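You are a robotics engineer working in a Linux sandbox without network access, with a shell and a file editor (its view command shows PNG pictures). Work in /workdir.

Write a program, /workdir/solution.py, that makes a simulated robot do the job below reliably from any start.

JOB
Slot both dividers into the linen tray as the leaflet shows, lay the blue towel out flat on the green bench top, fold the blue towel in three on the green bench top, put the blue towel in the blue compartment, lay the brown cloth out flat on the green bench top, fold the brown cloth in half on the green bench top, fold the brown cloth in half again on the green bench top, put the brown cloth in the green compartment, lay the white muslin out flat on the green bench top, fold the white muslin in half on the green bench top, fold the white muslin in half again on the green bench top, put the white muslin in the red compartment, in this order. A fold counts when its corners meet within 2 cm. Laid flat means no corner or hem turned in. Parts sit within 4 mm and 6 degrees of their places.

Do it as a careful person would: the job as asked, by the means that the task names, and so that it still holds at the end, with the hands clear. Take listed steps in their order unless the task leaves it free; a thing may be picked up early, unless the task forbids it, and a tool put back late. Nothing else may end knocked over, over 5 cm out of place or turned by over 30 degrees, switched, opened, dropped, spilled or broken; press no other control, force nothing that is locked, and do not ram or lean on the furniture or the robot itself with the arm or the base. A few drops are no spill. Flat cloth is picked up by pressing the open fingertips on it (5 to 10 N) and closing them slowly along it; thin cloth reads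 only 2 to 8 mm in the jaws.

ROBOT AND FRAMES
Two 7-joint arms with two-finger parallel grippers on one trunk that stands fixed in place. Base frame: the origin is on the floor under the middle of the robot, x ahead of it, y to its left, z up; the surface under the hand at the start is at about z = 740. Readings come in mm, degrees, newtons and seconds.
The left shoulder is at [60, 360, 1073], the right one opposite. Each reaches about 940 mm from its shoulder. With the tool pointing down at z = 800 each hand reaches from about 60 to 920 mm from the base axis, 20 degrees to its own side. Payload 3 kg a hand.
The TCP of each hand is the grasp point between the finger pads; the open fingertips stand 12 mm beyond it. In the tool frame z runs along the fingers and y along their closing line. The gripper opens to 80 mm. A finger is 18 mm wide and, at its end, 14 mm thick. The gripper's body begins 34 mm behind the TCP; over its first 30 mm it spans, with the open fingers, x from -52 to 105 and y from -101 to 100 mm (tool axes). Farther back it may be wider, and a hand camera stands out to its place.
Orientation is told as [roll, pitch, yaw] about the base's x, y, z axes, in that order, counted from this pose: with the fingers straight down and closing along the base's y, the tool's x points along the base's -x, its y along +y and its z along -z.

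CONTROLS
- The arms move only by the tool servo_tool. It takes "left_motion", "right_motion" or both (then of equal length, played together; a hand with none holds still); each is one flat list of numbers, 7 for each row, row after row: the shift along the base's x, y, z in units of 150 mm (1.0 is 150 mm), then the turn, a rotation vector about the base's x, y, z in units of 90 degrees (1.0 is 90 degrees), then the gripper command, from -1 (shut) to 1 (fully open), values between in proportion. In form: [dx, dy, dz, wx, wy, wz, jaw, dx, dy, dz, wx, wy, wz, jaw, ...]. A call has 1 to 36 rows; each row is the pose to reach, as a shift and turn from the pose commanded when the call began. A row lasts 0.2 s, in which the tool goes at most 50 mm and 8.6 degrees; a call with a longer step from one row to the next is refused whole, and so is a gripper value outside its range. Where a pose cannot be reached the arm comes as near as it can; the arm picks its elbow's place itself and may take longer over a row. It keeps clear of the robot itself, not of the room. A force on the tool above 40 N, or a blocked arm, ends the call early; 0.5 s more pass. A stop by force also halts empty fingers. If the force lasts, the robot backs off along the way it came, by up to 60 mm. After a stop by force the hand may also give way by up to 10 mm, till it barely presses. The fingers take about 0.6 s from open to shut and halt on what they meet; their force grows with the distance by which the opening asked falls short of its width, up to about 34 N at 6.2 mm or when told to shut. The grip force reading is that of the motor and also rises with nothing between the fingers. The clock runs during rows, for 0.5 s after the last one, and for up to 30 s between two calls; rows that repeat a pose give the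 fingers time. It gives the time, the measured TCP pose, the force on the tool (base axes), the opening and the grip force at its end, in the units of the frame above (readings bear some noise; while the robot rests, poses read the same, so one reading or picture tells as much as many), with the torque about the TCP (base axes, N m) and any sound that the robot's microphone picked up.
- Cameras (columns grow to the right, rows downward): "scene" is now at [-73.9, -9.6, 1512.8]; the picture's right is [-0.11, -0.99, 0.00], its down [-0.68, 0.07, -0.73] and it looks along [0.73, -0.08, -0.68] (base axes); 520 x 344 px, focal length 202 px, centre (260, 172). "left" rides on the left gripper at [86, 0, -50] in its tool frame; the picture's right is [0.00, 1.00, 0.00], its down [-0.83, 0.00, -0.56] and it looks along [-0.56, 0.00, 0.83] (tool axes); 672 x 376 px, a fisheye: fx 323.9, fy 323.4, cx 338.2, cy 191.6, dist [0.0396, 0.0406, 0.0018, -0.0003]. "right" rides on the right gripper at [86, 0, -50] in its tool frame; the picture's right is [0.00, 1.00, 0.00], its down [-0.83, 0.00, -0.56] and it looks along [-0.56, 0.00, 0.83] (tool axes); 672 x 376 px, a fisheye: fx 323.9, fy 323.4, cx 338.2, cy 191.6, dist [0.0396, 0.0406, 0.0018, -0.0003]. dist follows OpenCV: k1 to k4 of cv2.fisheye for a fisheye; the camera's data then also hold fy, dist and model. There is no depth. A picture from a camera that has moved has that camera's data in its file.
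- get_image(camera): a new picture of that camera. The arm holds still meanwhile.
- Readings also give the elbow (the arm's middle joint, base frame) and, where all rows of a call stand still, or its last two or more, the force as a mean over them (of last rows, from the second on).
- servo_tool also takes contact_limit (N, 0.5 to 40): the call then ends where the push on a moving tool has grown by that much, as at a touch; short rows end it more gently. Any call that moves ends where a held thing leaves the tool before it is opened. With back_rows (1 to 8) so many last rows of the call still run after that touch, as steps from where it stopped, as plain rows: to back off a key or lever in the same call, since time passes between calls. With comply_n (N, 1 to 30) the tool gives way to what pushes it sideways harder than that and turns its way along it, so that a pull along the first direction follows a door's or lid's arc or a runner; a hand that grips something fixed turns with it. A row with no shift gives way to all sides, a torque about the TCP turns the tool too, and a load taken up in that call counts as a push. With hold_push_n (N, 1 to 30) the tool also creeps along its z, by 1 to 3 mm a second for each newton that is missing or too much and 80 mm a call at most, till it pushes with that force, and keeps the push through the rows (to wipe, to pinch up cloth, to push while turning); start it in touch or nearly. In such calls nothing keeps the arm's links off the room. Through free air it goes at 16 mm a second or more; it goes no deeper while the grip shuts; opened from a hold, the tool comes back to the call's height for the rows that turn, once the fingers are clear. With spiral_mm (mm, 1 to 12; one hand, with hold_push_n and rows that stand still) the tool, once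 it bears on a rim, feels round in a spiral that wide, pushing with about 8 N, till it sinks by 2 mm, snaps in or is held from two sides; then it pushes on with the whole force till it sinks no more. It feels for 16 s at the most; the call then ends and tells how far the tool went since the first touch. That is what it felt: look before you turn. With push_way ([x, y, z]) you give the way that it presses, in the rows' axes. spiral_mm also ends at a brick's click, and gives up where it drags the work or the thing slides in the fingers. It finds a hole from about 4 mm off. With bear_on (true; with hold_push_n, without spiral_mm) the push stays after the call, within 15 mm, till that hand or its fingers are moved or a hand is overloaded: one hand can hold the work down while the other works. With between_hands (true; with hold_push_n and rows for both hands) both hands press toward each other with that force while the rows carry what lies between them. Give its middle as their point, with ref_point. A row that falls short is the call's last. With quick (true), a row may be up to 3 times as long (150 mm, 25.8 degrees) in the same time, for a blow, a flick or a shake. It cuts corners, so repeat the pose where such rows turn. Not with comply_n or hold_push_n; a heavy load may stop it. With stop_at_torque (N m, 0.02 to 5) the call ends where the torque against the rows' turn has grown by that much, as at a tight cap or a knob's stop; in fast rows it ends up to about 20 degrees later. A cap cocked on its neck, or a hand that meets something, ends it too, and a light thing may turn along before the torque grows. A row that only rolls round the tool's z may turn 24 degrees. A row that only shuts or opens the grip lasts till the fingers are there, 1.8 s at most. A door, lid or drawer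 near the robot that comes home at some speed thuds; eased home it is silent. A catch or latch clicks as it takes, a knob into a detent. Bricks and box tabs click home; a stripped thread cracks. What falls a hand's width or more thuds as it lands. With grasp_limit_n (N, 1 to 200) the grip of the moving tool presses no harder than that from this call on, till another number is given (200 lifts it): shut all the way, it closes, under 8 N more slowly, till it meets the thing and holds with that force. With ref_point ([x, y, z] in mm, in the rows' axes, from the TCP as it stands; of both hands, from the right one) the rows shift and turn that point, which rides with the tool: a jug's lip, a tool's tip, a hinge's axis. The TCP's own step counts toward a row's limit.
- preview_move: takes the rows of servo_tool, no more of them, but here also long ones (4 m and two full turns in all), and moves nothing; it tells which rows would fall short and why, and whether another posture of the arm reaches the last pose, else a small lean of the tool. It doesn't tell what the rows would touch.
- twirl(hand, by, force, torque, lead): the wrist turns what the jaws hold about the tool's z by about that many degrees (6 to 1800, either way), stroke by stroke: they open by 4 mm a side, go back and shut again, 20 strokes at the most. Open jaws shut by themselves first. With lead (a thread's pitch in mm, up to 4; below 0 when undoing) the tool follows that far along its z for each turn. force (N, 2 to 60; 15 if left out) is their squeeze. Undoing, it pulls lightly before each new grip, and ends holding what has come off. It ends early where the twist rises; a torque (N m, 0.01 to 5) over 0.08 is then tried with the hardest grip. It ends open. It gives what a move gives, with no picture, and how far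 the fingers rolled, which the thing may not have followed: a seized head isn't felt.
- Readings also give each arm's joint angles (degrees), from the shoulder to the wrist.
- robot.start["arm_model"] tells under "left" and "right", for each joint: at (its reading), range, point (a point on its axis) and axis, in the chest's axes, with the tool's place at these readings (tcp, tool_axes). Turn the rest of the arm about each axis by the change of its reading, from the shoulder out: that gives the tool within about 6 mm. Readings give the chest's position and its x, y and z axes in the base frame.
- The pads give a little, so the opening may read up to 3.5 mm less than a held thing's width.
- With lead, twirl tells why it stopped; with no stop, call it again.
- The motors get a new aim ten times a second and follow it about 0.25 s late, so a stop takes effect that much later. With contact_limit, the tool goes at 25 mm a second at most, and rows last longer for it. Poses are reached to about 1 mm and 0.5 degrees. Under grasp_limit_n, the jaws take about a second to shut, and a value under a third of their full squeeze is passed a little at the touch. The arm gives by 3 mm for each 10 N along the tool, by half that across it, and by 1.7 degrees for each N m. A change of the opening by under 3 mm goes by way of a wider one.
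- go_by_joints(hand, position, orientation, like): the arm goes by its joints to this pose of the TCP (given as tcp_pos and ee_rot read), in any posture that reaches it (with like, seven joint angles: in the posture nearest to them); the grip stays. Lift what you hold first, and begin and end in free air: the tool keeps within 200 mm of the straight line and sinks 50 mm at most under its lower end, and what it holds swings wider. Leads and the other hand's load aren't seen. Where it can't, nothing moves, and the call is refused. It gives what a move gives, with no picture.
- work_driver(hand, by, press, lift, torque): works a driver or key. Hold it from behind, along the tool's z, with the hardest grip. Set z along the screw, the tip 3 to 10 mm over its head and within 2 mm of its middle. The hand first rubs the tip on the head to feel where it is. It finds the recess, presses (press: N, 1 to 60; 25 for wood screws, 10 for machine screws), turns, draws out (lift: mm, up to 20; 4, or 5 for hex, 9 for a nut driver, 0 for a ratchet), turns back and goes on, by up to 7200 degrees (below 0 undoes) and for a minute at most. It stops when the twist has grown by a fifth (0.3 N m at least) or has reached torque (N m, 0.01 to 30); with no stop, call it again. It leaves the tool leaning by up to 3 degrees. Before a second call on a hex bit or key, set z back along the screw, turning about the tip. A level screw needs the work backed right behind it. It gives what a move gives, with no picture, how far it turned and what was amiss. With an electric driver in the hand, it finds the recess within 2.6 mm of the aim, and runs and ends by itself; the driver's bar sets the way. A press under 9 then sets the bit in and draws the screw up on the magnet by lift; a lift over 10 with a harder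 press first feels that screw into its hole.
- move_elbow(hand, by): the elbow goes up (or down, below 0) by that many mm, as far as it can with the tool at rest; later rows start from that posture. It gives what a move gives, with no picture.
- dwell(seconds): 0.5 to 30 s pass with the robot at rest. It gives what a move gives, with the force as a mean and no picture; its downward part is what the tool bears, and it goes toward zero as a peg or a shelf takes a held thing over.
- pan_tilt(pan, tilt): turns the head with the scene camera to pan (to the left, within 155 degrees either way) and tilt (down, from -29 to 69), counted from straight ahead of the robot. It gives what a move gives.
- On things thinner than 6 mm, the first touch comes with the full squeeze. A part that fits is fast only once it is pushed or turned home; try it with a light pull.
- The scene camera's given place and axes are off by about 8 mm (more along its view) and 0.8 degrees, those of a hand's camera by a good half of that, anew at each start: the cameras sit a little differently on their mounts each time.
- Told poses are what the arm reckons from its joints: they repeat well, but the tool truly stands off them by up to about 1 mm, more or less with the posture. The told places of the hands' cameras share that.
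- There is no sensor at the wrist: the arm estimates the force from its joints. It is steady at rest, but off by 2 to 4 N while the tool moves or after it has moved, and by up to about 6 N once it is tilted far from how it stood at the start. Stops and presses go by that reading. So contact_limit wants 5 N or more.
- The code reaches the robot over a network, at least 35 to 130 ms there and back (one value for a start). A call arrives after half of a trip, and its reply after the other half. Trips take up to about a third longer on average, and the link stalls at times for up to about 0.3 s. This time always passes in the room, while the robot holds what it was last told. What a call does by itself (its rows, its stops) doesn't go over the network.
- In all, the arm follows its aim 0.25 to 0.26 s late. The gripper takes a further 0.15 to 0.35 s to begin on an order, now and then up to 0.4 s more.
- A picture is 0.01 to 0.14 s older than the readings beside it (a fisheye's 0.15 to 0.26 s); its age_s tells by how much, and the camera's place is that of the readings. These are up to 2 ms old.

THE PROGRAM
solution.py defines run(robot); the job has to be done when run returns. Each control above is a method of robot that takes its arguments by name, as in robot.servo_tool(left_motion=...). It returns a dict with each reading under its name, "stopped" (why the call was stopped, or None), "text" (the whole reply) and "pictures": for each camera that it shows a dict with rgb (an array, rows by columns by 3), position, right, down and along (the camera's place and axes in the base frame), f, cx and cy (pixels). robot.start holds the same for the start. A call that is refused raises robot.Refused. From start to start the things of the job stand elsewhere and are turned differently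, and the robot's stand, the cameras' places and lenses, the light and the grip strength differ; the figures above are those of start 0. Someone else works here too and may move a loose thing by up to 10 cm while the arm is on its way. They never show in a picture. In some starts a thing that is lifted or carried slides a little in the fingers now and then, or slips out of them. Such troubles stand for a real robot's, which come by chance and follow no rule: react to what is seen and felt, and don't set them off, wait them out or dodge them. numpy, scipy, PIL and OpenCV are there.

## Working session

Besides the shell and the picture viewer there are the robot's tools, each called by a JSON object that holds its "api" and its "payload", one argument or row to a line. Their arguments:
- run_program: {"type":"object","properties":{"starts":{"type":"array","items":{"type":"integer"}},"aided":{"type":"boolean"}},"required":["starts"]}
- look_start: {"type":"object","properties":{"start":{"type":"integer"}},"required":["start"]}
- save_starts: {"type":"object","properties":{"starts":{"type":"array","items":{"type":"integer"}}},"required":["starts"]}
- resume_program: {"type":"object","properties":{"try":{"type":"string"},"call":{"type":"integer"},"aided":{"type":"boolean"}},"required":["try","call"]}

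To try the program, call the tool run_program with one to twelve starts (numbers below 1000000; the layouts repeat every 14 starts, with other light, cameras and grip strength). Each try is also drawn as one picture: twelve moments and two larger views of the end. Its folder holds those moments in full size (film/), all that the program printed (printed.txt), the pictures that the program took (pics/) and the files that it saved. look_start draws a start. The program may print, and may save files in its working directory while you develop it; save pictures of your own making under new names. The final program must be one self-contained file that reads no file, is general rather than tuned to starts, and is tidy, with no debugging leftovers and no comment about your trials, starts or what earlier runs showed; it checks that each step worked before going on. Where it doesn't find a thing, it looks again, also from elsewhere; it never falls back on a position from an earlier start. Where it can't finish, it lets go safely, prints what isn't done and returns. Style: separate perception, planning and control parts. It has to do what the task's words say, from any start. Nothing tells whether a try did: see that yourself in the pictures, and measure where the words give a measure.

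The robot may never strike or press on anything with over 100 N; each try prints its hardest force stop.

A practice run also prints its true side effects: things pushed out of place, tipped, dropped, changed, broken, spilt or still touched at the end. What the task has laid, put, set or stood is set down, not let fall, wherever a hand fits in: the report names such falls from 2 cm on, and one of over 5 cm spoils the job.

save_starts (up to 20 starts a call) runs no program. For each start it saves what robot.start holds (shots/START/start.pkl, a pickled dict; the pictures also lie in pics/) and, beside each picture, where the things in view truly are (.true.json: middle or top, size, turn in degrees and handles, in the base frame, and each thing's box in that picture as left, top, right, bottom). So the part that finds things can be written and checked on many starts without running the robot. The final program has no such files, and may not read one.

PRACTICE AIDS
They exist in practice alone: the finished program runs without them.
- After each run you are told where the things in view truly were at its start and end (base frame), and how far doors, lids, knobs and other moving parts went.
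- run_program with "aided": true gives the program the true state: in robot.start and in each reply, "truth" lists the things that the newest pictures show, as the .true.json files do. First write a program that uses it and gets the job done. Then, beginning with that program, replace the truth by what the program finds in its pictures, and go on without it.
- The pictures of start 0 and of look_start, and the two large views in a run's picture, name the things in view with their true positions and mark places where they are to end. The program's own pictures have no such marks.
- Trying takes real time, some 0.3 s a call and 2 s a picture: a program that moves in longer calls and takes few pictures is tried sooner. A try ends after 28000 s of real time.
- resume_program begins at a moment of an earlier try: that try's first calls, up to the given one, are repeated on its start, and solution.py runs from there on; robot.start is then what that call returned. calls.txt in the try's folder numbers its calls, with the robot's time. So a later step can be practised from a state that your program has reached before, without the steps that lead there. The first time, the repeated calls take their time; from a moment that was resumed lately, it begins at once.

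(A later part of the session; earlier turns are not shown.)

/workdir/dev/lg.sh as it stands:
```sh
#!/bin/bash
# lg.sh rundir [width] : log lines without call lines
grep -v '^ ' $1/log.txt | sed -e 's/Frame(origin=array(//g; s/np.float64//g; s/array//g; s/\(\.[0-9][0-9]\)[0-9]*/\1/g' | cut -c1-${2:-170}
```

{"api": "run_program", "payload": {
  "starts": [0,1,2,3,4,6,5,7,8,9,10,11],
  "aided": true
}}

```text
start 0: the program ran to its end; ended at 269 s after 170 calls; force stops 0; side effects: none; picture: runs/012_start0/film.png
truly, at the start (base frame, mm): long divider middle [783.0, -336.0, 761.0], turned -92.0 degrees; short divider middle [917.0, -207.0, 761.0], turned 4.0 degrees; blue towel middle [682.0, -182.0, 758.0], its own corners [[754.0, -91.0, 752.0], [655.0, -137.0, 741.0], [665.0, -208.0, 794.0], [711.0, -249.0, 741.0]], 24% lying open; green bench top top [913.0, -195.0, 740.0], turned -90.0 degrees; blue compartment top [756.0, -666.0, 746.0], turned -90.0 degrees; brown cloth middle [751.0, 73.0, 757.0], its own corners [[823.0, 69.0, 741.0], [734.0, 164.0, 767.0], [641.0, 83.0, 741.0], [829.0, -28.0, 741.0]], 35% lying open; green compartment top [847.0, -483.0, 746.0], turned -90.0 degrees; white muslin middle [728.0, 319.0, 756.0], its own corners [[786.0, 326.0, 741.0], [716.0, 360.0, 741.0], [587.0, 330.0, 741.0], [787.0, 220.0, 741.0]], 38% lying open; red compartment top [664.0, -483.0, 746.0], turned -90.0 degrees; linen tray middle [756.0, -575.0, 760.0], turned -90.0 degrees; gift box left front ear middle [623.0, -359.0, 581.0], turned to -0.0 degrees (shut 90.0, open 0.0); gift box left side middle [623.0, -257.0, 581.0], turned to 0.0 degrees (shut 90.0, open 0.0)
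truly, at the end (base frame, mm): long divider middle [753.0, -579.0, 767.0], turned -91.0 degrees; short divider middle [927.0, -204.0, 745.0], turned -167.0 degrees; blue towel middle [801.0, -88.0, 745.0], its own corners [[843.0, 157.0, 756.0], [646.0, 36.0, 744.0], [761.0, -269.0, 752.0], [756.0, -175.0, 741.0]], 50% lying open; green bench top top [913.0, -195.0, 740.0], turned -90.0 degrees; blue compartment top [751.0, -670.0, 746.0], turned -91.0 degrees; brown cloth middle [909.0, 276.0, 763.0], its own corners [[931.0, 328.0, 741.0], [871.0, 235.0, 741.0], [813.0, 307.0, 741.0], [961.0, 242.0, 742.0]], 17% lying open; green compartment top [846.0, -488.0, 746.0], turned -91.0 degrees; white muslin middle [728.0, 319.0, 756.0], its own corners [[786.0, 326.0, 741.0], [716.0, 360.0, 741.0], [587.0, 330.0, 741.0], [787.0, 220.0, 741.0]], 38% lying open; red compartment top [663.0, -485.0, 746.0], turned -91.0 degrees
truly, parts that move: gift box left front ear turns from 90 (shut) to 0 (open) degrees: -0 at the start, -0 to -0 on the way, -0 at the end; gift box left side turns from 90 (shut) to 0 (open) degrees: 0 at the start, 0 to 0 on the way, 0 at the end; gift box left back ear turns from 90 (shut) to 0 (open) degrees: 0 at the start, 0 to 0 on the way, 0 at the end; gift box left lid wing turns from 90 (shut) to 0 (open) degrees: 0 at the start, 0 to 0 on the way, 0 at the end

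start 1: the program ran to its end; ended at 215 s after 134 calls; force stops 0; side effects: none; picture: runs/012_start1/film.png
truly, at the start (base frame, mm): long divider middle [767.0, -244.0, 761.0], turned -93.0 degrees; short divider middle [872.0, -72.0, 761.0], turned -10.0 degrees; blue towel middle [721.0, -78.0, 759.0], its own corners [[780.0, 25.0, 743.0], [694.0, -36.0, 741.0], [650.0, -92.0, 775.0], [830.0, -178.0, 741.0]], 29% lying open; blue compartment top [756.0, -566.0, 746.0], turned -90.0 degrees; brown cloth middle [740.0, 169.0, 757.0], its own corners [[821.0, 200.0, 741.0], [735.0, 267.0, 767.0], [635.0, 155.0, 741.0], [835.0, 87.0, 742.0]], 38% lying open; green compartment top [847.0, -383.0, 746.0], turned -90.0 degrees; white muslin middle [725.0, 428.0, 755.0], its own corners [[781.0, 446.0, 741.0], [722.0, 487.0, 752.0], [581.0, 422.0, 741.0], [795.0, 344.0, 741.0]], 37% lying open; red compartment top [664.0, -383.0, 746.0], turned -90.0 degrees; linen tray middle [756.0, -475.0, 760.0], turned -90.0 degrees; gift box left front ear middle [623.0, -259.0, 581.0], turned to -0.0 degrees (shut 90.0, open 0.0); gift box left lid wing middle [634.0, 46.0, 581.0], turned to 0.0 degrees (shut 90.0, open 0.0); gift box left side middle [623.0, -157.0, 581.0], turned to 0.0 degrees (shut 90.0, open 0.0)
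truly, at the end (base frame, mm): long divider middle [755.0, -474.0, 767.0], turned -90.0 degrees; short divider middle [755.0, -383.0, 767.0], turned 0.0 degrees; blue towel middle [710.0, 68.0, 751.0], its own corners [[708.0, 80.0, 741.0], [694.0, 213.0, 741.0], [713.0, 9.0, 741.0], [698.0, -108.0, 741.0]], 38% lying open; green bench top top [913.0, -95.0, 740.0], turned -90.0 degrees; blue compartment top [756.0, -566.0, 746.0], turned -90.0 degrees; brown cloth middle [910.0, 390.0, 765.0], its own corners [[940.0, 400.0, 741.0], [862.0, 369.0, 743.0], [844.0, 415.0, 745.0], [950.0, 343.0, 741.0]], 17% lying open; green compartment top [847.0, -383.0, 746.0], turned -90.0 degrees; white muslin middle [725.0, 428.0, 755.0], its own corners [[781.0, 446.0, 741.0], [722.0, 487.0, 752.0], [581.0, 422.0, 741.0], [795.0, 344.0, 741.0]], 37% lying open; red compartment top [664.0, -383.0, 746.0], turned -90.0 degrees
truly, parts that move: gift box left front ear turns from 90 (shut) to 0 (open) degrees: -0 at the start, -0 to -0 on the way, -0 at the end; gift box left lid wing turns from 90 (shut) to 0 (open) degrees: 0 at the start, 0 to 0 on the way, 0 at the end; gift box left side turns from 90 (shut) to 0 (open) degrees: 0 at the start, 0 to 0 on the way, 0 at the end; gift box left back ear turns from 90 (shut) to 0 (open) degrees: 0 at the start, 0 to 0 on the way, 0 at the end

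start 2: the program ran to its end; ended at 296 s after 206 calls; force stops 0; side effects: none; picture: runs/012_start2/film.png
truly, at the start (base frame, mm): long divider middle [787.0, -335.0, 761.0], turned -88.0 degrees; short divider middle [913.0, -191.0, 761.0], turned -23.0 degrees; blue towel middle [672.0, -175.0, 756.0], its own corners [[741.0, -86.0, 741.0], [646.0, -120.0, 741.0], [622.0, -197.0, 794.0], [769.0, -284.0, 741.0]], 28% lying open; green bench top top [913.0, -195.0, 740.0], turned -90.0 degrees; blue compartment top [756.0, -666.0, 746.0], turned -90.0 degrees; brown cloth middle [796.0, 91.0, 755.0], its own corners [[876.0, 143.0, 741.0], [755.0, 180.0, 768.0], [690.0, 69.0, 741.0], [893.0, -3.0, 742.0]], 38% lying open; green compartment top [847.0, -483.0, 746.0], turned -90.0 degrees; white muslin middle [714.0, 287.0, 755.0], its own corners [[792.0, 309.0, 741.0], [724.0, 347.0, 749.0], [572.0, 301.0, 741.0], [772.0, 172.0, 741.0]], 40% lying open; red compartment top [664.0, -483.0, 746.0], turned -90.0 degrees
truly, at the end (base frame, mm): long divider middle [783.0, -338.0, 761.0], turned -88.0 degrees; short divider middle [757.0, -483.0, 767.0], turned 0.0 degrees; blue towel middle [814.0, -51.0, 748.0], its own corners [[724.0, 114.0, 756.0], [834.0, 64.0, 744.0], [780.0, -200.0, 742.0], [706.0, -249.0, 741.0]], 50% lying open; green bench top top [913.0, -195.0, 740.0], turned -90.0 degrees; blue compartment top [756.0, -666.0, 746.0], turned -90.0 degrees; brown cloth middle [910.0, 292.0, 762.0], its own corners [[911.0, 345.0, 741.0], [831.0, 307.0, 741.0], [827.0, 285.0, 744.0], [908.0, 221.0, 743.0]], 19% lying open; green compartment top [848.0, -483.0, 746.0], turned -90.0 degrees; white muslin middle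 [714.0, 287.0, 755.0], its own corners [[792.0, 309.0, 741.0], [724.0, 347.0, 749.0], [572.0, 301.0, 741.0], [772.0, 172.0, 741.0]], 40% lying open; red compartment top [665.0, -483.0, 746.0], turned -90.0 degrees
truly, parts that move: gift box left front ear turns from 90 (shut) to 0 (open) degrees: -0 at the start, -0 to -0 on the way, -0 at the end; gift box left side turns from 90 (shut) to 0 (open) degrees: 0 at the start, 0 to 0 on the way, 0 at the end; gift box left back ear turns from 90 (shut) to 0 (open) degrees: 0 at the start, 0 to 0 on the way, 0 at the end; gift box left lid wing turns from 90 (shut) to 0 (open) degrees: 0 at the start, 0 to 0 on the way, 0 at the end

start 3: the program ran to its end; ended at 280 s after 152 calls; force stops 0; side effects: none; picture: runs/012_start3/film.png
truly, at the start (base frame, mm): long divider middle [763.0, -334.0, 761.0], turned -87.0 degrees; short divider middle [890.0, -216.0, 761.0], turned 27.0 degrees; blue towel middle [686.0, -165.0, 759.0], its own corners [[763.0, -83.0, 742.0], [663.0, -123.0, 741.0], [628.0, -143.0, 768.0], [775.0, -251.0, 741.0]], 24% lying open; green bench top top [913.0, -195.0, 740.0], turned -90.0 degrees; blue compartment top [756.0, -666.0, 746.0], turned -90.0 degrees; brown cloth middle [796.0, 91.0, 755.0], its own corners [[876.0, 143.0, 741.0], [755.0, 180.0, 768.0], [690.0, 69.0, 741.0], [893.0, -3.0, 742.0]], 38% lying open; green compartment top [847.0, -483.0, 746.0], turned -90.0 degrees; white muslin middle [714.0, 287.0, 755.0], its own corners [[792.0, 309.0, 741.0], [724.0, 347.0, 749.0], [572.0, 301.0, 741.0], [772.0, 172.0, 741.0]], 40% lying open; red compartment top [664.0, -483.0, 746.0], turned -90.0 degrees; linen tray middle [756.0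, -575.0, 760.0], turned -90.0 degrees
truly, at the end (base frame, mm): long divider middle [757.0, -574.0, 767.0], turned -90.0 degrees; short divider middle [757.0, -483.0, 767.0], turned 0.0 degrees; blue towel middle [713.0, -127.0, 752.0], its own corners [[794.0, 59.0, 745.0], [676.0, -28.0, 758.0], [647.0, -300.0, 757.0], [736.0, -116.0, 742.0]], 34% lying open; green bench top top [913.0, -195.0, 740.0], turned -90.0 degrees; blue compartment top [757.0, -666.0, 746.0], turned -90.0 degrees; brown cloth middle [904.0, 275.0, 761.0], its own corners [[881.0, 338.0, 741.0], [879.0, 201.0, 746.0], [825.0, 295.0, 741.0], [968.0, 253.0, 741.0]], 18% lying open; green compartment top [848.0, -483.0, 746.0], turned -90.0 degrees; white muslin middle [714.0, 286.0, 754.0], its own corners [[792.0, 309.0, 741.0], [724.0, 347.0, 749.0], [570.0, 300.0, 741.0], [773.0, 172.0, 741.0]], 41% lying open; red compartment top [665.0, -483.0, 746.0], turned -90.0 degrees
truly, parts that move: gift box left front ear turns from 90 (shut) to 0 (open) degrees: -0 at the start, -0 to -0 on the way, -0 at the end; gift box left side turns from 90 (shut) to 0 (open) degrees: 0 at the start, 0 to 0 on the way, 0 at the end; gift box left back ear turns from 90 (shut) to 0 (open) degrees: 0 at the start, 0 to 0 on the way, 0 at the end; gift box left lid wing turns from 90 (shut) to 0 (open) degrees: 0 at the start, 0 to 0 on the way, 0 at the end

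start 4: the program ran to its end; ended at 238 s after 147 calls; force stops 4, the hardest at 40 N; side effects: none; picture: runs/012_start4/film.png
truly, at the start (base frame, mm): long divider middle [781.0, -344.0, 761.0], turned -96.0 degrees; short divider middle [909.0, -158.0, 761.0], turned 16.0 degrees; blue towel middle [677.0, -174.0, 758.0], its own corners [[745.0, -74.0, 741.0], [649.0, -130.0, 741.0], [614.0, -191.0, 782.0], [779.0, -253.0, 741.0]], 27% lying open; green bench top top [913.0, -195.0, 740.0], turned -90.0 degrees; blue compartment top [756.0, -666.0, 746.0], turned -90.0 degrees; brown cloth middle [820.0, 72.0, 756.0], its own corners [[867.0, 102.0, 741.0], [813.0, 166.0, 772.0], [714.0, 77.0, 741.0], [894.0, -38.0, 742.0]], 35% lying open; green compartment top [847.0, -483.0, 746.0], turned -90.0 degrees; white muslin middle [707.0, 315.0, 755.0], its own corners [[767.0, 330.0, 741.0], [709.0, 364.0, 742.0], [562.0, 316.0, 741.0], [773.0, 213.0, 741.0]], 40% lying open; red compartment top [664.0, -483.0, 746.0], turned -90.0 degrees; linen tray middle [756.0, -575.0, 760.0], turned -90.0 degrees
truly, at the end (base frame, mm): long divider middle [752.0, -570.0, 767.0], turned -90.0 degrees; short divider middle [752.0, -479.0, 767.0], turned 0.0 degrees; blue towel middle [678.0, -175.0, 754.0], its own corners [[757.0, -88.0, 741.0], [640.0, -128.0, 741.0], [616.0, -196.0, 783.0], [793.0, -258.0, 741.0]], 29% lying open; green bench top top [913.0, -195.0, 740.0], turned -90.0 degrees; blue compartment top [753.0, -661.0, 746.0], turned -90.0 degrees; brown cloth middle [916.0, 302.0, 761.0], its own corners [[924.0, 303.0, 741.0], [904.0, 273.0, 741.0], [823.0, 306.0, 741.0], [944.0, 239.0, 741.0]], 20% lying open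; green compartment top [844.0, -478.0, 746.0], turned -90.0 degrees; white muslin middle [707.0, 315.0, 755.0], its own corners [[767.0, 330.0, 741.0], [709.0, 364.0, 742.0], [562.0, 316.0, 741.0], [773.0, 213.0, 741.0]], 40% lying open; red compartment top [661.0, -478.0, 746.0], turned -90.0 degrees
truly, parts that move: gift box left front ear turns from 90 (shut) to 0 (open) degrees: -0 at the start, -0 to -0 on the way, -0 at the end; gift box left side turns from 90 (shut) to 0 (open) degrees: 0 at the start, 0 to 0 on the way, 0 at the end; gift box left back ear turns from 90 (shut) to 0 (open) degrees: 0 at the start, 0 to 0 on the way, 0 at the end; gift box left lid wing turns from 90 (shut) to 0 (open) degrees: 0 at the start, 0 to 0 on the way, 0 at the end

start 6: the program ran to its end; ended at 271 s after 137 calls; force stops 0; side effects: none; picture: runs/012_start6/film.png
truly, at the start (base frame, mm): long divider middle [764.0, -382.0, 761.0], turned -92.0 degrees; short divider middle [856.0, -245.0, 761.0], turned 2.0 degrees; blue towel middle [674.0, -221.0, 760.0], its own corners [[748.0, -128.0, 741.0], [649.0, -179.0, 741.0], [621.0, -246.0, 788.0], [773.0, -281.0, 741.0]], 25% lying open; green bench top top [913.0, -245.0, 740.0], turned -90.0 degrees; blue compartment top [756.0, -716.0, 746.0], turned -90.0 degrees; brown cloth middle [731.0, 2.0, 755.0], its own corners [[795.0, 43.0, 741.0], [662.0, 82.0, 762.0], [634.0, 1.0, 741.0], [830.0, -86.0, 741.0]], 36% lying open; green compartment top [847.0, -533.0, 746.0], turned -90.0 degrees; white muslin middle [729.0, 286.0, 755.0], its own corners [[780.0, 300.0, 741.0], [715.0, 338.0, 741.0], [590.0, 276.0, 741.0], [794.0, 214.0, 741.0]], 31% lying open; red compartment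 top [664.0, -533.0, 746.0], turned -90.0 degrees
truly, at the end (base frame, mm): long divider middle [757.0, -623.0, 767.0], turned -90.0 degrees; short divider middle [758.0, -531.0, 767.0], turned 0.0 degrees; blue towel middle [777.0, -16.0, 745.0], its own corners [[914.0, 122.0, 741.0], [928.0, -155.0, 748.0], [582.0, -155.0, 753.0], [587.0, 137.0, 741.0]], 83% lying open; green bench top top [913.0, -245.0, 740.0], turned -90.0 degrees; blue compartment top [757.0, -715.0, 746.0], turned -90.0 degrees; brown cloth middle [911.0, 227.0, 761.0], its own corners [[935.0, 191.0, 744.0], [857.0, 286.0, 744.0], [842.0, 265.0, 741.0], [961.0, 218.0, 741.0]], 19% lying open; green compartment top [849.0, -532.0, 746.0], turned -90.0 degrees; white muslin middle [729.0, 286.0, 755.0], its own corners [[780.0, 300.0, 741.0], [715.0, 338.0, 741.0], [590.0, 276.0, 741.0], [794.0, 214.0, 741.0]], 31% lying open; red compartment top [666.0, -531.0, 746.0], turned -90.0 degrees
truly, parts that move: gift box left front ear turns from 90 (shut) to 0 (open) degrees: -0 at the start, -0 to -0 on the way, -0 at the end; gift box left side turns from 90 (shut) to 0 (open) degrees: 0 at the start, 0 to 0 on the way, 0 at the end; gift box left back ear turns from 90 (shut) to 0 (open) degrees: 0 at the start, 0 to 0 on the way, 0 at the end; gift box left lid wing turns from 90 (shut) to 0 (open) degrees: 0 at the start, 0 to 0 on the way, 0 at the end

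start 5: the program ran to its end; ended at 182 s after 113 calls; force stops 1, the hardest at 40 N; side effects: none; picture: runs/012_start5/film.png
truly, at the start (base frame, mm): long divider middle [745.0, -336.0, 761.0], turned -88.0 degrees; short divider middle [897.0, -150.0, 761.0], turned -10.0 degrees; blue towel middle [713.0, -184.0, 758.0], its own corners [[783.0, -79.0, 741.0], [674.0, -122.0, 741.0], [659.0, -182.0, 783.0], [770.0, -229.0, 741.0]], 26% lying open; green bench top top [913.0, -195.0, 740.0], turned -90.0 degrees; blue compartment top [756.0, -666.0, 746.0], turned -90.0 degrees; brown cloth middle [768.0, 59.0, 756.0], its own corners [[838.0, 99.0, 741.0], [757.0, 159.0, 766.0], [649.0, 34.0, 741.0], [869.0, -18.0, 742.0]], 36% lying open; green compartment top [847.0, -483.0, 746.0], turned -90.0 degrees; white muslin middle [714.0, 287.0, 755.0], its own corners [[792.0, 309.0, 741.0], [724.0, 347.0, 749.0], [572.0, 301.0, 741.0], [772.0, 172.0, 741.0]], 40% lying open; red compartment top [664.0, -483.0, 746.0], turned -90.0 degrees
truly, at the end (base frame, mm): long divider middle [745.0, -336.0, 761.0], turned -88.0 degrees; short divider middle [897.0, -150.0, 761.0], turned -10.0 degrees; blue towel middle [759.0, -664.0, 768.0], its own corners [[832.0, -639.0, 747.0], [739.0, -601.0, 747.0], [637.0, -623.0, 747.0], [814.0, -745.0, 749.0]], 18% lying open; green bench top top [913.0, -195.0, 740.0], turned -90.0 degrees; blue compartment top [756.0, -666.0, 746.0], turned -90.0 degrees; brown cloth middle [793.0, -38.0, 746.0], its own corners [[772.0, 153.0, 741.0], [701.0, -56.0, 747.0], [773.0, -174.0, 765.0], [754.0, -32.0, 741.0]], 28% lying open; green compartment top [847.0, -483.0, 746.0], turned -90.0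 degrees; white muslin middle [714.0, 287.0, 755.0], its own corners [[792.0, 309.0, 741.0], [724.0, 347.0, 749.0], [572.0, 301.0, 741.0], [772.0, 172.0, 741.0]], 40% lying open; red compartment top [664.0, -483.0, 746.0], turned -90.0 degrees
truly, parts that move: gift box left front ear turns from 90 (shut) to 0 (open) degrees: -0 at the start, -0 to -0 on the way, -0 at the end; gift box left side turns from 90 (shut) to 0 (open) degrees: 0 at the start, 0 to 0 on the way, 0 at the end; gift box left back ear turns from 90 (shut) to 0 (open) degrees: 0 at the start, 0 to 0 on the way, 0 at the end; gift box left lid wing turns from 90 (shut) to 0 (open) degrees: 0 at the start, 0 to 0 on the way, 0 at the end

start 7: the program ran to its end; ended at 149 s after 100 calls; force stops 0; side effects: none; picture: runs/012_start7/film.png
truly, at the start (base frame, mm): long divider middle [721.0, -338.0, 761.0], turned -92.0 degrees; short divider middle [899.0, -173.0, 761.0], turned 18.0 degrees; blue towel middle [694.0, -177.0, 758.0], its own corners [[747.0, -75.0, 741.0], [673.0, -130.0, 741.0], [632.0, -197.0, 789.0], [798.0, -273.0, 741.0]], 28% lying open; green bench top top [913.0, -195.0, 740.0], turned -90.0 degrees; blue compartment top [756.0, -666.0, 746.0], turned -90.0 degrees; brown cloth middle [807.0, 51.0, 755.0], its own corners [[875.0, 88.0, 741.0], [774.0, 151.0, 767.0], [690.0, 49.0, 741.0], [888.0, -59.0, 742.0]], 38% lying open; green compartment top [847.0, -483.0, 746.0], turned -90.0 degrees; white muslin middle [721.0, 315.0, 758.0], its own corners [[797.0, 335.0, 741.0], [732.0, 373.0, 747.0], [614.0, 317.0, 741.0], [781.0, 210.0, 741.0]], 31% lying open; red compartment top [664.0, -483.0, 746.0], turned -90.0 degrees
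truly, at the end (base frame, mm): long divider middle [721.0, -338.0, 761.0], turned -92.0 degrees; short divider middle [899.0, -173.0, 761.0], turned 18.0 degrees; blue towel middle [773.0, -656.0, 770.0], its own corners [[875.0, -673.0, 747.0], [755.0, -698.0, 749.0], [699.0, -690.0, 775.0], [824.0, -726.0, 747.0]], 17% lying open; green bench top top [913.0, -195.0, 740.0], turned -90.0 degrees; blue compartment top [756.0, -666.0, 746.0], turned -90.0 degrees; brown cloth middle [703.0, 5.0, 746.0], its own corners [[570.0, 103.0, 741.0], [560.0, -87.0, 742.0], [821.0, -139.0, 743.0], [813.0, 103.0, 741.0]], 71% lying open; green compartment top [847.0, -483.0, 746.0], turned -90.0 degrees; white muslin middle [721.0, 315.0, 758.0], its own corners [[797.0, 335.0, 741.0], [732.0, 373.0, 747.0], [614.0, 317.0, 741.0], [781.0, 210.0, 741.0]], 31% lying open; red compartment top [664.0, -483.0, 746.0], turned -90.0 degrees
truly, parts that move: gift box left front ear turns from 90 (shut) to 0 (open) degrees: -0 at the start, -0 to -0 on the way, -0 at the end; gift box left side turns from 90 (shut) to 0 (open) degrees: 0 at the start, 0 to 0 on the way, 0 at the end; gift box left back ear turns from 90 (shut) to 0 (open) degrees: 0 at the start, 0 to 0 on the way, 0 at the end; gift box left lid wing turns from 90 (shut) to 0 (open) degrees: 0 at the start, 0 to 0 on the way, 0 at the end

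start 8: the program ran to its end; ended at 156 s after 105 calls; force stops 0; side effects: none; picture: runs/012_start8/film.png
truly, at the start (base frame, mm): long divider middle [761.0, -332.0, 761.0], turned -88.0 degrees; short divider middle [917.0, -175.0, 761.0], turned 28.0 degrees; blue towel middle [694.0, -177.0, 758.0], its own corners [[747.0, -75.0, 741.0], [673.0, -130.0, 741.0], [632.0, -197.0, 789.0], [798.0, -273.0, 741.0]], 28% lying open; green bench top top [913.0, -195.0, 740.0], turned -90.0 degrees; blue compartment top [756.0, -666.0, 746.0], turned -90.0 degrees; brown cloth middle [776.0, 62.0, 757.0], its own corners [[840.0, 96.0, 741.0], [747.0, 164.0, 768.0], [677.0, 61.0, 745.0], [831.0, -22.0, 741.0]], 34% lying open; green compartment top [847.0, -483.0, 746.0], turned -90.0 degrees; white muslin middle [748.0, 314.0, 758.0], its own corners [[812.0, 323.0, 741.0], [754.0, 369.0, 742.0], [640.0, 316.0, 742.0], [814.0, 223.0, 741.0]], 30% lying open; red compartment top [664.0, -483.0, 746.0], turned -90.0 degrees
truly, at the end (base frame, mm): long divider middle [761.0, -332.0, 761.0], turned -88.0 degrees; short divider middle [917.0, -175.0, 761.0], turned 28.0 degrees; blue towel middle [782.0, -665.0, 776.0], its own corners [[843.0, -696.0, 747.0], [772.0, -708.0, 747.0], [691.0, -697.0, 768.0], [844.0, -693.0, 749.0]], 16% lying open; green bench top top [913.0, -195.0, 740.0], turned -90.0 degrees; blue compartment top [756.0, -666.0, 746.0], turned -90.0 degrees; brown cloth middle [697.0, -12.0, 744.0], its own corners [[833.0, 128.0, 749.0], [820.0, -139.0, 746.0], [556.0, -145.0, 747.0], [590.0, 111.0, 741.0]], 83% lying open; green compartment top [847.0, -483.0, 746.0], turned -90.0 degrees; white muslin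 middle [748.0, 314.0, 758.0], its own corners [[812.0, 323.0, 741.0], [754.0, 369.0, 742.0], [640.0, 316.0, 742.0], [814.0, 223.0, 741.0]], 30% lying open; red compartment top [664.0, -483.0, 746.0], turned -90.0 degrees
truly, parts that move: gift box left front ear turns from 90 (shut) to 0 (open) degrees: -0 at the start, -0 to -0 on the way, -0 at the end; gift box left side turns from 90 (shut) to 0 (open) degrees: 0 at the start, 0 to 0 on the way, 0 at the end; gift box left back ear turns from 90 (shut) to 0 (open) degrees: 0 at the start, 0 to 0 on the way, 0 at the end; gift box left lid wing turns from 90 (shut) to 0 (open) degrees: 0 at the start, 0 to 0 on the way, 0 at the end

start 9: the program ran to its end; ended at 189 s after 108 calls; force stops 0; side effects: none; picture: runs/012_start9/film.png
truly, at the start (base frame, mm): long divider middle [749.0, -235.0, 761.0], turned -92.0 degrees; short divider middle [856.0, -101.0, 761.0], turned -23.0 degrees; blue towel middle [726.0, -78.0, 758.0], its own corners [[799.0, 28.0, 749.0], [699.0, -31.0, 741.0], [679.0, -116.0, 788.0], [784.0, -156.0, 741.0]], 29% lying open; green bench top top [913.0, -95.0, 740.0], turned -90.0 degrees; blue compartment top [756.0, -566.0, 746.0], turned -90.0 degrees; brown cloth middle [770.0, 180.0, 758.0], its own corners [[854.0, 245.0, 745.0], [758.0, 256.0, 773.0], [723.0, 196.0, 741.0], [852.0, 79.0, 741.0]], 31% lying open; green compartment top [847.0, -383.0, 746.0], turned -90.0 degrees; white muslin middle [719.0, 424.0, 755.0], its own corners [[772.0, 436.0, 741.0], [704.0, 466.0, 752.0], [572.0, 409.0, 744.0], [797.0, 357.0, 741.0]], 37% lying open; red compartment top [664.0, -383.0, 746.0], turned -90.0 degrees; linen tray middle [756.0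, -475.0, 760.0], turned -90.0 degrees
truly, at the end (base frame, mm): long divider middle [749.0, -235.0, 761.0], turned -92.0 degrees; short divider middle [856.0, -101.0, 761.0], turned -23.0 degrees; blue towel middle [771.0, -561.0, 772.0], its own corners [[820.0, -507.0, 747.0], [805.0, -603.0, 747.0], [678.0, -528.0, 749.0], [787.0, -611.0, 747.0]], 16% lying open; green bench top top [913.0, -95.0, 740.0], turned -90.0 degrees; blue compartment top [756.0, -566.0, 746.0], turned -90.0 degrees; brown cloth middle [900.0, 426.0, 760.0], its own corners [[914.0, 412.0, 741.0], [800.0, 484.0, 742.0], [838.0, 439.0, 758.0], [969.0, 394.0, 741.0]], 24% lying open; green compartment top [847.0, -383.0, 746.0], turned -90.0 degrees; white muslin middle [676.0, 90.0, 751.0], its own corners [[661.0, -2.0, 766.0], [643.0, 113.0, 741.0], [694.0, 137.0, 763.0], [741.0, -8.0, 741.0]], 31% lying open; red compartment top [664.0, -383.0, 746.0], turned -90.0 degrees
truly, parts that move: gift box left front ear turns from 90 (shut) to 0 (open) degrees: -0 at the start, -0 to -0 on the way, -0 at the end; gift box left side turns from 90 (shut) to 0 (open) degrees: 0 at the start, 0 to 0 on the way, 0 at the end; gift box left back ear turns from 90 (shut) to 0 (open) degrees: 0 at the start, 0 to 0 on the way, 0 at the end; gift box left lid wing turns from 90 (shut) to 0 (open) degrees: 0 at the start, 0 to 0 on the way, 0 at the end

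start 10: the program ran to its end; ended at 160 s after 104 calls; force stops 0; side effects: none; picture: runs/012_start10/film.png
truly, at the start (base frame, mm): long divider middle [739.0, -344.0, 761.0], turned -87.0 degrees; short divider middle [907.0, -209.0, 761.0], turned 9.0 degrees; blue towel middle [645.0, -164.0, 758.0], its own corners [[707.0, -63.0, 742.0], [617.0, -109.0, 741.0], [588.0, -194.0, 785.0], [688.0, -234.0, 741.0]], 26% lying open; green bench top top [913.0, -195.0, 740.0], turned -90.0 degrees; blue compartment top [756.0, -666.0, 746.0], turned -90.0 degrees; brown cloth middle [732.0, 77.0, 756.0], its own corners [[802.0, 107.0, 741.0], [715.0, 141.0, 772.0], [626.0, 65.0, 741.0], [825.0, -15.0, 742.0]], 34% lying open; green compartment top [847.0, -483.0, 746.0], turned -90.0 degrees; white muslin middle [708.0, 318.0, 756.0], its own corners [[767.0, 334.0, 741.0], [712.0, 359.0, 741.0], [592.0, 333.0, 742.0], [772.0, 222.0, 741.0]], 33% lying open; red compartment top [664.0, -483.0, 746.0], turned -90.0 degrees
truly, at the end (base frame, mm): long divider middle [739.0, -344.0, 761.0], turned -87.0 degrees; short divider middle [907.0, -209.0, 761.0], turned 9.0 degrees; blue towel middle [775.0, -666.0, 773.0], its own corners [[831.0, -642.0, 747.0], [777.0, -726.0, 752.0], [634.0, -656.0, 747.0], [779.0, -742.0, 748.0]], 17% lying open; green bench top top [913.0, -195.0, 740.0], turned -90.0 degrees; blue compartment top [756.0, -666.0, 746.0], turned -90.0 degrees; brown cloth middle [903.0, 314.0, 761.0], its own corners [[923.0, 307.0, 741.0], [807.0, 338.0, 741.0], [812.0, 318.0, 741.0], [927.0, 236.0, 742.0]], 23% lying open; green compartment top [847.0, -483.0, 746.0], turned -90.0 degrees; white muslin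 middle [684.0, -70.0, 750.0], its own corners [[697.0, -155.0, 752.0], [610.0, 8.0, 742.0], [694.0, 64.0, 741.0], [639.0, -2.0, 744.0]], 35% lying open; red compartment top [664.0, -483.0, 746.0], turned -90.0 degrees
truly, parts that move: gift box left front ear turns from 90 (shut) to 0 (open) degrees: -0 at the start, -0 to -0 on the way, -0 at the end; gift box left side turns from 90 (shut) to 0 (open) degrees: 0 at the start, 0 to 0 on the way, 0 at the end; gift box left back ear turns from 90 (shut) to 0 (open) degrees: 0 at the start, 0 to 0 on the way, 0 at the end; gift box left lid wing turns from 90 (shut) to 0 (open) degrees: 0 at the start, 0 to 0 on the way, 0 at the end

start 11: the program ran to its end; ended at 138 s after 100 calls; force stops 0; side effects: none; picture: runs/012_start11/film.png
truly, at the start (base frame, mm): long divider middle [726.0, -336.0, 761.0], turned -88.0 degrees; short divider middle [876.0, -176.0, 761.0], turned 29.0 degrees; blue towel middle [744.0, -174.0, 757.0], its own corners [[817.0, -67.0, 741.0], [725.0, -119.0, 741.0], [573.0, -269.0, 741.0], [795.0, -251.0, 742.0]], 34% lying open; green bench top top [913.0, -195.0, 740.0], turned -90.0 degrees; blue compartment top [756.0, -666.0, 746.0], turned -90.0 degrees; brown cloth middle [764.0, 56.0, 755.0], its own corners [[844.0, 109.0, 741.0], [736.0, 132.0, 775.0], [661.0, 43.0, 746.0], [866.0, -31.0, 742.0]], 39% lying open; green compartment top [847.0, -483.0, 746.0], turned -90.0 degrees; white muslin middle [692.0, 319.0, 755.0], its own corners [[760.0, 345.0, 741.0], [692.0, 378.0, 749.0], [543.0, 315.0, 742.0], [753.0, 225.0, 741.0]], 39% lying open; red compartment top [664.0, -483.0, 746.0], turned -90.0 degrees; linen tray middle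 [756.0, -575.0, 760.0], turned -90.0 degrees; gift box left front ear middle [623.0, -359.0, 581.0], turned to -0.0 degrees (shut 90.0, open 0.0); gift box left side middle [623.0, -257.0, 581.0], turned to 0.0 degrees (shut 90.0, open 0.0)
truly, at the end (base frame, mm): long divider middle [726.0, -336.0, 761.0], turned -88.0 degrees; short divider middle [876.0, -176.0, 761.0], turned 29.0 degrees; blue towel middle [766.0, -653.0, 772.0], its own corners [[809.0, -669.0, 747.0], [699.0, -656.0, 747.0], [671.0, -634.0, 747.0], [751.0, -722.0, 748.0]], 15% lying open; green bench top top [913.0, -195.0, 740.0], turned -90.0 degrees; blue compartment top [756.0, -666.0, 746.0], turned -90.0 degrees; brown cloth middle [914.0, 326.0, 761.0], its own corners [[903.0, 395.0, 741.0], [854.0, 329.0, 743.0], [857.0, 290.0, 741.0], [946.0, 315.0, 741.0]], 18% lying open; green compartment top [847.0, -483.0, 746.0], turned -90.0 degrees; white muslin middle [696.0, 320.0, 754.0], its own corners [[761.0, 345.0, 741.0], [693.0, 379.0, 748.0], [542.0, 305.0, 742.0], [772.0, 236.0, 741.0]], 40% lying open; red compartment top [664.0, -483.0, 746.0], turned -90.0 degrees
truly, parts that move: gift box left front ear turns from 90 (shut) to 0 (open) degrees: -0 at the start, -0 to -0 on the way, -0 at the end; gift box left side turns from 90 (shut) to 0 (open) degrees: 0 at the start, 0 to 0 on the way, 0 at the end; gift box left back ear turns from 90 (shut) to 0 (open) degrees: 0 at the start, 0 to 0 on the way, 0 at the end; gift box left lid wing turns from 90 (shut) to 0 (open) degrees: 0 at the start, 0 to 0 on the way, 0 at the end
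```

```bash
cd /workdir; for i in 7 8 6; do echo == $i; dev/lg.sh runs/012_start$i 215 | grep -v "rough\|fine\|tray\|survey\|hang"; done
```

```text
== 7
[ 13    12s w   33] LAYOUT 7
[ 16    17s w   41] LOOK blue area 0.27 box [ 674.4 -192.9] -77 [230.3 206.5] ([[747, -75, 741], [673, -130, 741], [632, -197, 789], [798, -273, 741]], 0.28, 797.0)
[ 20    24s w   74] pinch {'right': (5.1, ([ 674.3, -205.9,  757.6]), 0, 0)}
[ 26    36s w  140] LOOK brown area 0.39 box [792.   40.1] 89 [219.7 197.2] ([[875, 88, 741], [774, 151, 767], [690, 49, 741], [888, -59, 742]], 0.38, 789.0)
[ 26    36s w  140] tips [([888, -53], 3), ([695, 48], 2)] 5
[ 26    36s w  140] ACT trail right 2 0.31
[ 30    42s w  154] pinch {'right': (2.0, ([715.2,  36.1, 754.6]), -34, 0)}
[ 36    54s w  198] LOOK brown area 0.38 box [712.4 -28.1] 85 [347.9 128.1] ([[668, -202, 746], [677, -37, 741], [661, 149, 741], [694, -113, 746]], 0.38, 776.0)
[ 36    54s w  198] tips [([666, -198], 0), ([668, 150], 2)] 4
[ 36    54s w  198] ACT trail right 0 0.31
[ 40    61s w  215] pinch {'right': (2.0, ([ 668.2, -175.5,  754.1]), 88, 0)}
[ 46    72s w  268] LOOK brown area 0.36 box [711.4  21.8] 71 [267.6 148.7] ([[697, 147, 786], [657, -59, 751], [729, -70, 741], [776, -23, 741]], 0.36, 786.0)
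[ 46    72s w  268] tips [([776, -17], 3)] 6
[ 46    72s w  268] ACT trail right 3 0.31
[ 50    78s w  288] pinch {'right': (1.7, ([756.2,  -8.6, 755.5]), -25, 0)}
[ 56    89s w  341] LOOK brown area 0.24 box [653.1  44.8] -82 [199.7 123.8] ([[722, -23, 741], [629, -53, 750], [703, -44, 741], [705, 151, 751]], 0.24, 785.0)
[ 56    89s w  341] tips [([701, -41], 2), ([721, -16], 0), ([699, 150], 3)] 5
[ 57    89s w  341] ACT pair (3, 2) 1.2 [-135.  135.]
[ 61    96s w  365] pinch {'left': (2.4, ([678.5, 142.6, 753.5]), -144, 0), 'right': (2.0, ([680.7, -30.9, 754.4]), 143, 0)}
[ 70   112s w  459] LOOK brown area 0.75 box [722.5  -2.3] -12 [264.4 240.8] ([[622, 147, 741], [572, -94, 744], [834, -134, 746], [833, 90, 742]], 0.71, 777.0)
[ 70   112s w  459] tips [([575, -91], 1), ([831, -124], 2), ([828, 89], 3), ([627, 139], 0)] 4
[ 71   112s w  460] ACT pair (0, 1) 1.2 [-135.  135.]
[ 75   119s w  482] pinch {'left': (2.4, ([645.5, 115.1, 753.7]), -54, 0), 'right': (0.0, ([595.8, -77.9, 754.1]), 34, 0)}
[ 80   124s w  496] LOOK brown area 0.75 box [715.2  -4.4] -10 [265.8 237.7] ([[598, 132, 744], [564, -90, 743], [827, -140, 744], [828, 94, 741]], 0.71, 771.0)
[ 80   124s w  496] tips [([567, -86], 1), ([825, -134], 2), ([824, 91], 3), ([604, 132], 0)] 4
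[ 81   124s w  497] ACT pair (0, 1) 1.2 [-135.  135.]
[ 85   132s w  515] pinch {'left': (2.4, ([626.4, 112.3, 753.3]), -44, 0), 'right': (0.0, ([589.6, -74.6, 754.2]), 28, 0)}
[ 90   137s w  527] LOOK brown area 0.76 box [705.9  -6.9] -7 [262.1 234.4] ([[584, 119, 742], [563, -88, 741], [820, -142, 743], [823, 96, 741]], 0.72, 771.0)
[ 90   137s w  527] tips [([567, -85], 1), ([821, -135], 2), ([820, 93], 3), ([590, 122], 0)] 4
[ 91   137s w  528] ACT pair (0, 1) 1.2 [-135.  135.]
[ 95   144s w  543] pinch {'left': (2.4, ([614.3, 104. , 753.5]), -37, 0), 'right': (0.0, ([587.8, -73.3, 754.2]), 30, 0)}
[100   149s w  556] LOOK brown area 0.75 box [697.3 -11.7] -3 [261.5 234.7] ([[570, 103, 741], [560, -87, 742], [821, -139, 743], [813, 103, 741]], 0.71, 770.0)
[100   149s w  556] END
== 8
[ 13    12s w   31] LAYOUT 8
[ 16    16s w   39] LOOK blue area 0.27 box [ 674.7 -193.7] -77 [229.8 205. ] ([[747, -75, 741], [673, -130, 741], [632, -197, 789], [798, -273, 741]], 0.28, 797.0)
[ 20    24s w   74] pinch {'right': (4.6, ([ 674.5, -207. ,  757.6]), 0, 0)}
[ 26    35s w  138] LOOK brown area 0.35 box [779.8  56.1] 61 [207.6 173.3] ([[840, 96, 741], [747, 164, 768], [677, 61, 745], [831, -22, 741]], 0.34, 793.0)
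[ 26    35s w  138] tips [([684, 60], 2)] 6
[ 26    35s w  138] ACT trail left 2 0.31
[ 30    42s w  158] pinch {'left': (1.8, ([702.3,  36. , 754.2]), -55, 0)}
[ 36    54s w  202] LOOK brown area 0.48 box [722.3 -30.1] 71 [351.3 150.8] ([[800, 133, 741], [702, -23, 772], [676, -197, 767], [654, 18, 742]], 0.47, 772.0)
[ 36    54s w  202] tips [([800, 128], 0), ([660, 20], 3)] 5
[ 37    54s w  202] ACT pair (0, None) 0.43 [-135.  135.]
[ 41    61s w  225] pinch {'left': (1.8, ([802.1, 105. , 753.7]), -90, 0), 'right': (1.4, ([ 704.4, -183.6,  754.3]), 105, 0)}
[ 50    77s w  299] LOOK brown area 0.40 box [745.5   9.6] -84 [335.6 166.1] ([[796, 194, 741], [678, -16, 748], [771, -147, 745], [660, -23, 741]], 0.38, 772.0)
[ 50    77s w  299] tips [([777, -150], 2), ([800, 184], 0), ([665, -22], 3)] 4
[ 51    77s w  300] ACT pair (0, 3) 1.0 [-135.  135.]
[ 55    84s w  322] pinch {'left': (2.4, ([801.1, 154.1, 753.2]), -88, 0), 'right': (1.8, ([689.2, -17.5, 754.3]), 7, 0)}
[ 64   101s w  416] LOOK brown area 0.87 box [699.5 -21.9] -2 [275.3 264.8] ([[846, 103, 741], [830, -133, 746], [557, -151, 742], [599, 117, 741]], 0.81, 759.0)
[ 64   101s w  416] tips [([559, -145], 2), ([830, -129], 1), ([840, 104], 0), ([604, 114], 3)] 4
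[ 65   101s w  416] ACT pair (3, 2) 1.2 [-135.  135.]
[ 69   109s w  439] pinch {'left': (0.0, ([616.2,  92.4, 753.7]), -61, 0), 'right': (1.9, ([ 578.5, -129.4,  753.8]), 40, 0)}
[ 74   113s w  457] LOOK brown area 0.88 box [696.5 -16.6] 3 [288.2 255.5] ([[836, 119, 741], [827, -135, 746], [558, -148, 746], [592, 109, 741]], 0.82, 760.0)
[ 74   113s w  457] tips [([561, -145], 2), ([827, -134], 1), ([832, 116], 0), ([595, 105], 3)] 4
[ 75   113s w  458] ACT pair (3, 2) 1.2 [-135.  135.]
[ 79   120s w  480] pinch {'left': (0.0, ([610.7,  86. , 753.7]), -55, 0), 'right': (1.9, ([ 578.9, -128.5,  753.8]), 47, 0)}
[ 84   125s w  495] LOOK brown area 0.88 box [696.  -12.2] 0 [277.3 265. ] ([[830, 127, 743], [821, -139, 746], [556, -146, 747], [591, 108, 741]], 0.82, 762.0)
[ 84   125s w  495] tips [([559, -143], 2), ([820, -135], 1), ([831, 118], 0), ([595, 105], 3)] 4
[ 85   125s w  496] ACT pair (3, 2) 1.2 [-135.  135.]
[ 89   133s w  515] pinch {'left': (0.0, ([609.8,  86.5, 753.6]), -56, 0), 'right': (2.1, ([ 577.8, -126.8,  753.8]), 44, 0)}
[ 94   138s w  526] LOOK brown area 0.88 box [697.  -11.4] 0 [279.3 266.6] ([[832, 128, 746], [821, -139, 746], [556, -146, 746], [589, 108, 741]], 0.83, 762.0)
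[ 94   138s w  526] tips [([559, -141], 2), ([821, -135], 1), ([833, 121], 0), ([594, 106], 3)] 4
[ 95   138s w  527] ACT pair (3, 2) 1.2 [-135.  135.]
[100   151s w  553] pinch {'left': (0.0, ([609.6,  86.7, 753.7]), -55, 0), 'right': (1.9, ([ 577.3, -125.2,  754.2]), 45, 0)}
[105   156s w  565] LOOK brown area 0.89 box [696.8 -10. ] 88 [276.2 273.1] ([[833, 128, 749], [820, -139, 746], [556, -145, 747], [590, 111, 741]], 0.83, 762.0)
[105   156s w  565] END
== 6
[ 13    12s w   32] LAYOUT 6
[ 26    36s w   77] sunk [-0.5 -0.3 12.8]
[ 27    55s w  125] spiral [ 0.9 -0.3 -1.2]
[ 32    62s w  138] SEATED {'centre': [757.0, -624.0, 767.0], 'yaw': -90.0, 'tilt': 0}
[ 45    87s w  179] sunk [ 0.5 -0.  -1.2]
[ 49    92s w  187] SEATED {'centre': [758.0, -531.0, 767.0], 'yaw': 0.0, 'tilt': 0}
[ 52    95s w  194] LOOK brown area 0.36 box [728.3  -9.4] -81 [208.1 178.1] ([[795, 43, 741], [662, 82, 762], [634, 1, 741], [830, -86, 741]], 0.36, 790.0)
[ 57   107s w  236] pinch {'left': (2.4, ([719.4, -11.2, 758.6]), 0, 0)}
[ 63   117s w  285] LOOK blue area 0.25 box [ 672.7 -243.7] 44 [228.4 192.9] ([[748, -128, 741], [649, -179, 741], [621, -246, 788], [773, -281, 741]], 0.25, 797.0)
[ 63   117s w  285] tips [([770, -279], 3)] 6
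[ 63   117s w  285] ACT trail right 3 0.3
[ 67   124s w  307] pinch {'right': (0.0, ([ 748.1, -279.1,  753.8]), 0, 0)}
[ 72   129s w  325] LOOK blue area 0.25 box [ 657.4 -232.8] -79 [220.6 207.4] ([[748, -128, 741], [649, -179, 741], [621, -252, 787], [773, -282, 742]], 0.26, 795.0)
[ 72   129s w  325] tips [([771, -280], 3)] 6
[ 72   129s w  325] ACT trail right 3 0.31
[ 78   162s w  487] pinch {'right': (0.0, ([ 749.6, -279.6,  753.9]), -2, 0)}
[ 83   167s w  502] LOOK blue area 0.25 box [ 657.6 -233.3] -80 [221.9 208.2] ([[748, -128, 741], [649, -179, 741], [621, -253, 787], [774, -284, 742]], 0.26, 795.0)
[ 83   167s w  502] tips [([772, -283], 3)] 7
[ 83   167s w  502] ACT trail right 3 0.3
[ 87   174s w  518] pinch {'right': (0.0, ([ 749.7, -282.3,  753.8]), -3, 0)}
[ 92   179s w  531] LOOK blue area 0.26 box [ 657.7 -234.2] -79 [223.1 208.4] ([[748, -128, 741], [649, -179, 741], [621, -255, 787], [776, -286, 742]], 0.26, 795.0)
[ 92   179s w  531] tips [([773, -285], 3), ([648, -167], 1)] 7
[ 92   179s w  531] ACT trail right 1 0.3
[ 97   193s w  570] pinch {'right': (2.4, ([ 673.9, -161.5,  760.1]), 15, 0)}
[103   206s w  619] LOOK blue area 0.36 box [716.7 -52.1] 76 [339.5 171.8] ([[755, 48, 741], [677, 66, 741], [634, -173, 741], [700, -203, 741]], 0.36, 783.0)
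[103   206s w  619] tips [] 5
[103   206s w  619] ACT trail right None 0.17
[107   213s w  634] pinch {'right': (2.1, ([ 615.1, -175.9,  755. ]), 26, 0)}
[113   225s w  684] LOOK blue area 0.33 box [720.5 -56.1] -83 [345.4 164.3] ([[800, -224, 741], [640, -115, 743], [628, 12, 753], [698, -25, 750]], 0.33, 772.0)
[113   225s w  684] tips [([646, -113], 1), ([802, -218], 0)] 5
[113   225s w  684] ACT trail right 1 0.31
[117   232s w  705] pinch {'right': (1.8, ([ 666.8, -101.1,  755.2]), 32, 0)}
[123   244s w  763] LOOK blue area 0.33 box [731.  -55.1] -52 [299.2 213. ] ([[575, -39, 741], [781, -209, 745], [687, -150, 741], [681, -12, 748]], 0.33, 776.0)
[123   244s w  763] tips [([581, -38], 0), ([784, -202], 1)] 4
[124   244s w  764] ACT pair (0, 1) 1.2 [-135.  135.]
[128   252s w  790] pinch {'left': (2.1, ([606.1, -36.2, 753.9]), 6, 0), 'right': (2.4, ([ 780. , -173.5,  753.5]), 101, 0)}
[137   271s w  908] LOOK blue area 0.85 box [768.  -15.5] -2 [378.7 294.9] ([[914, 122, 741], [928, -155, 748], [582, -155, 753], [587, 137, 741]], 0.83, 776.0)
[137   271s w  908] END
```

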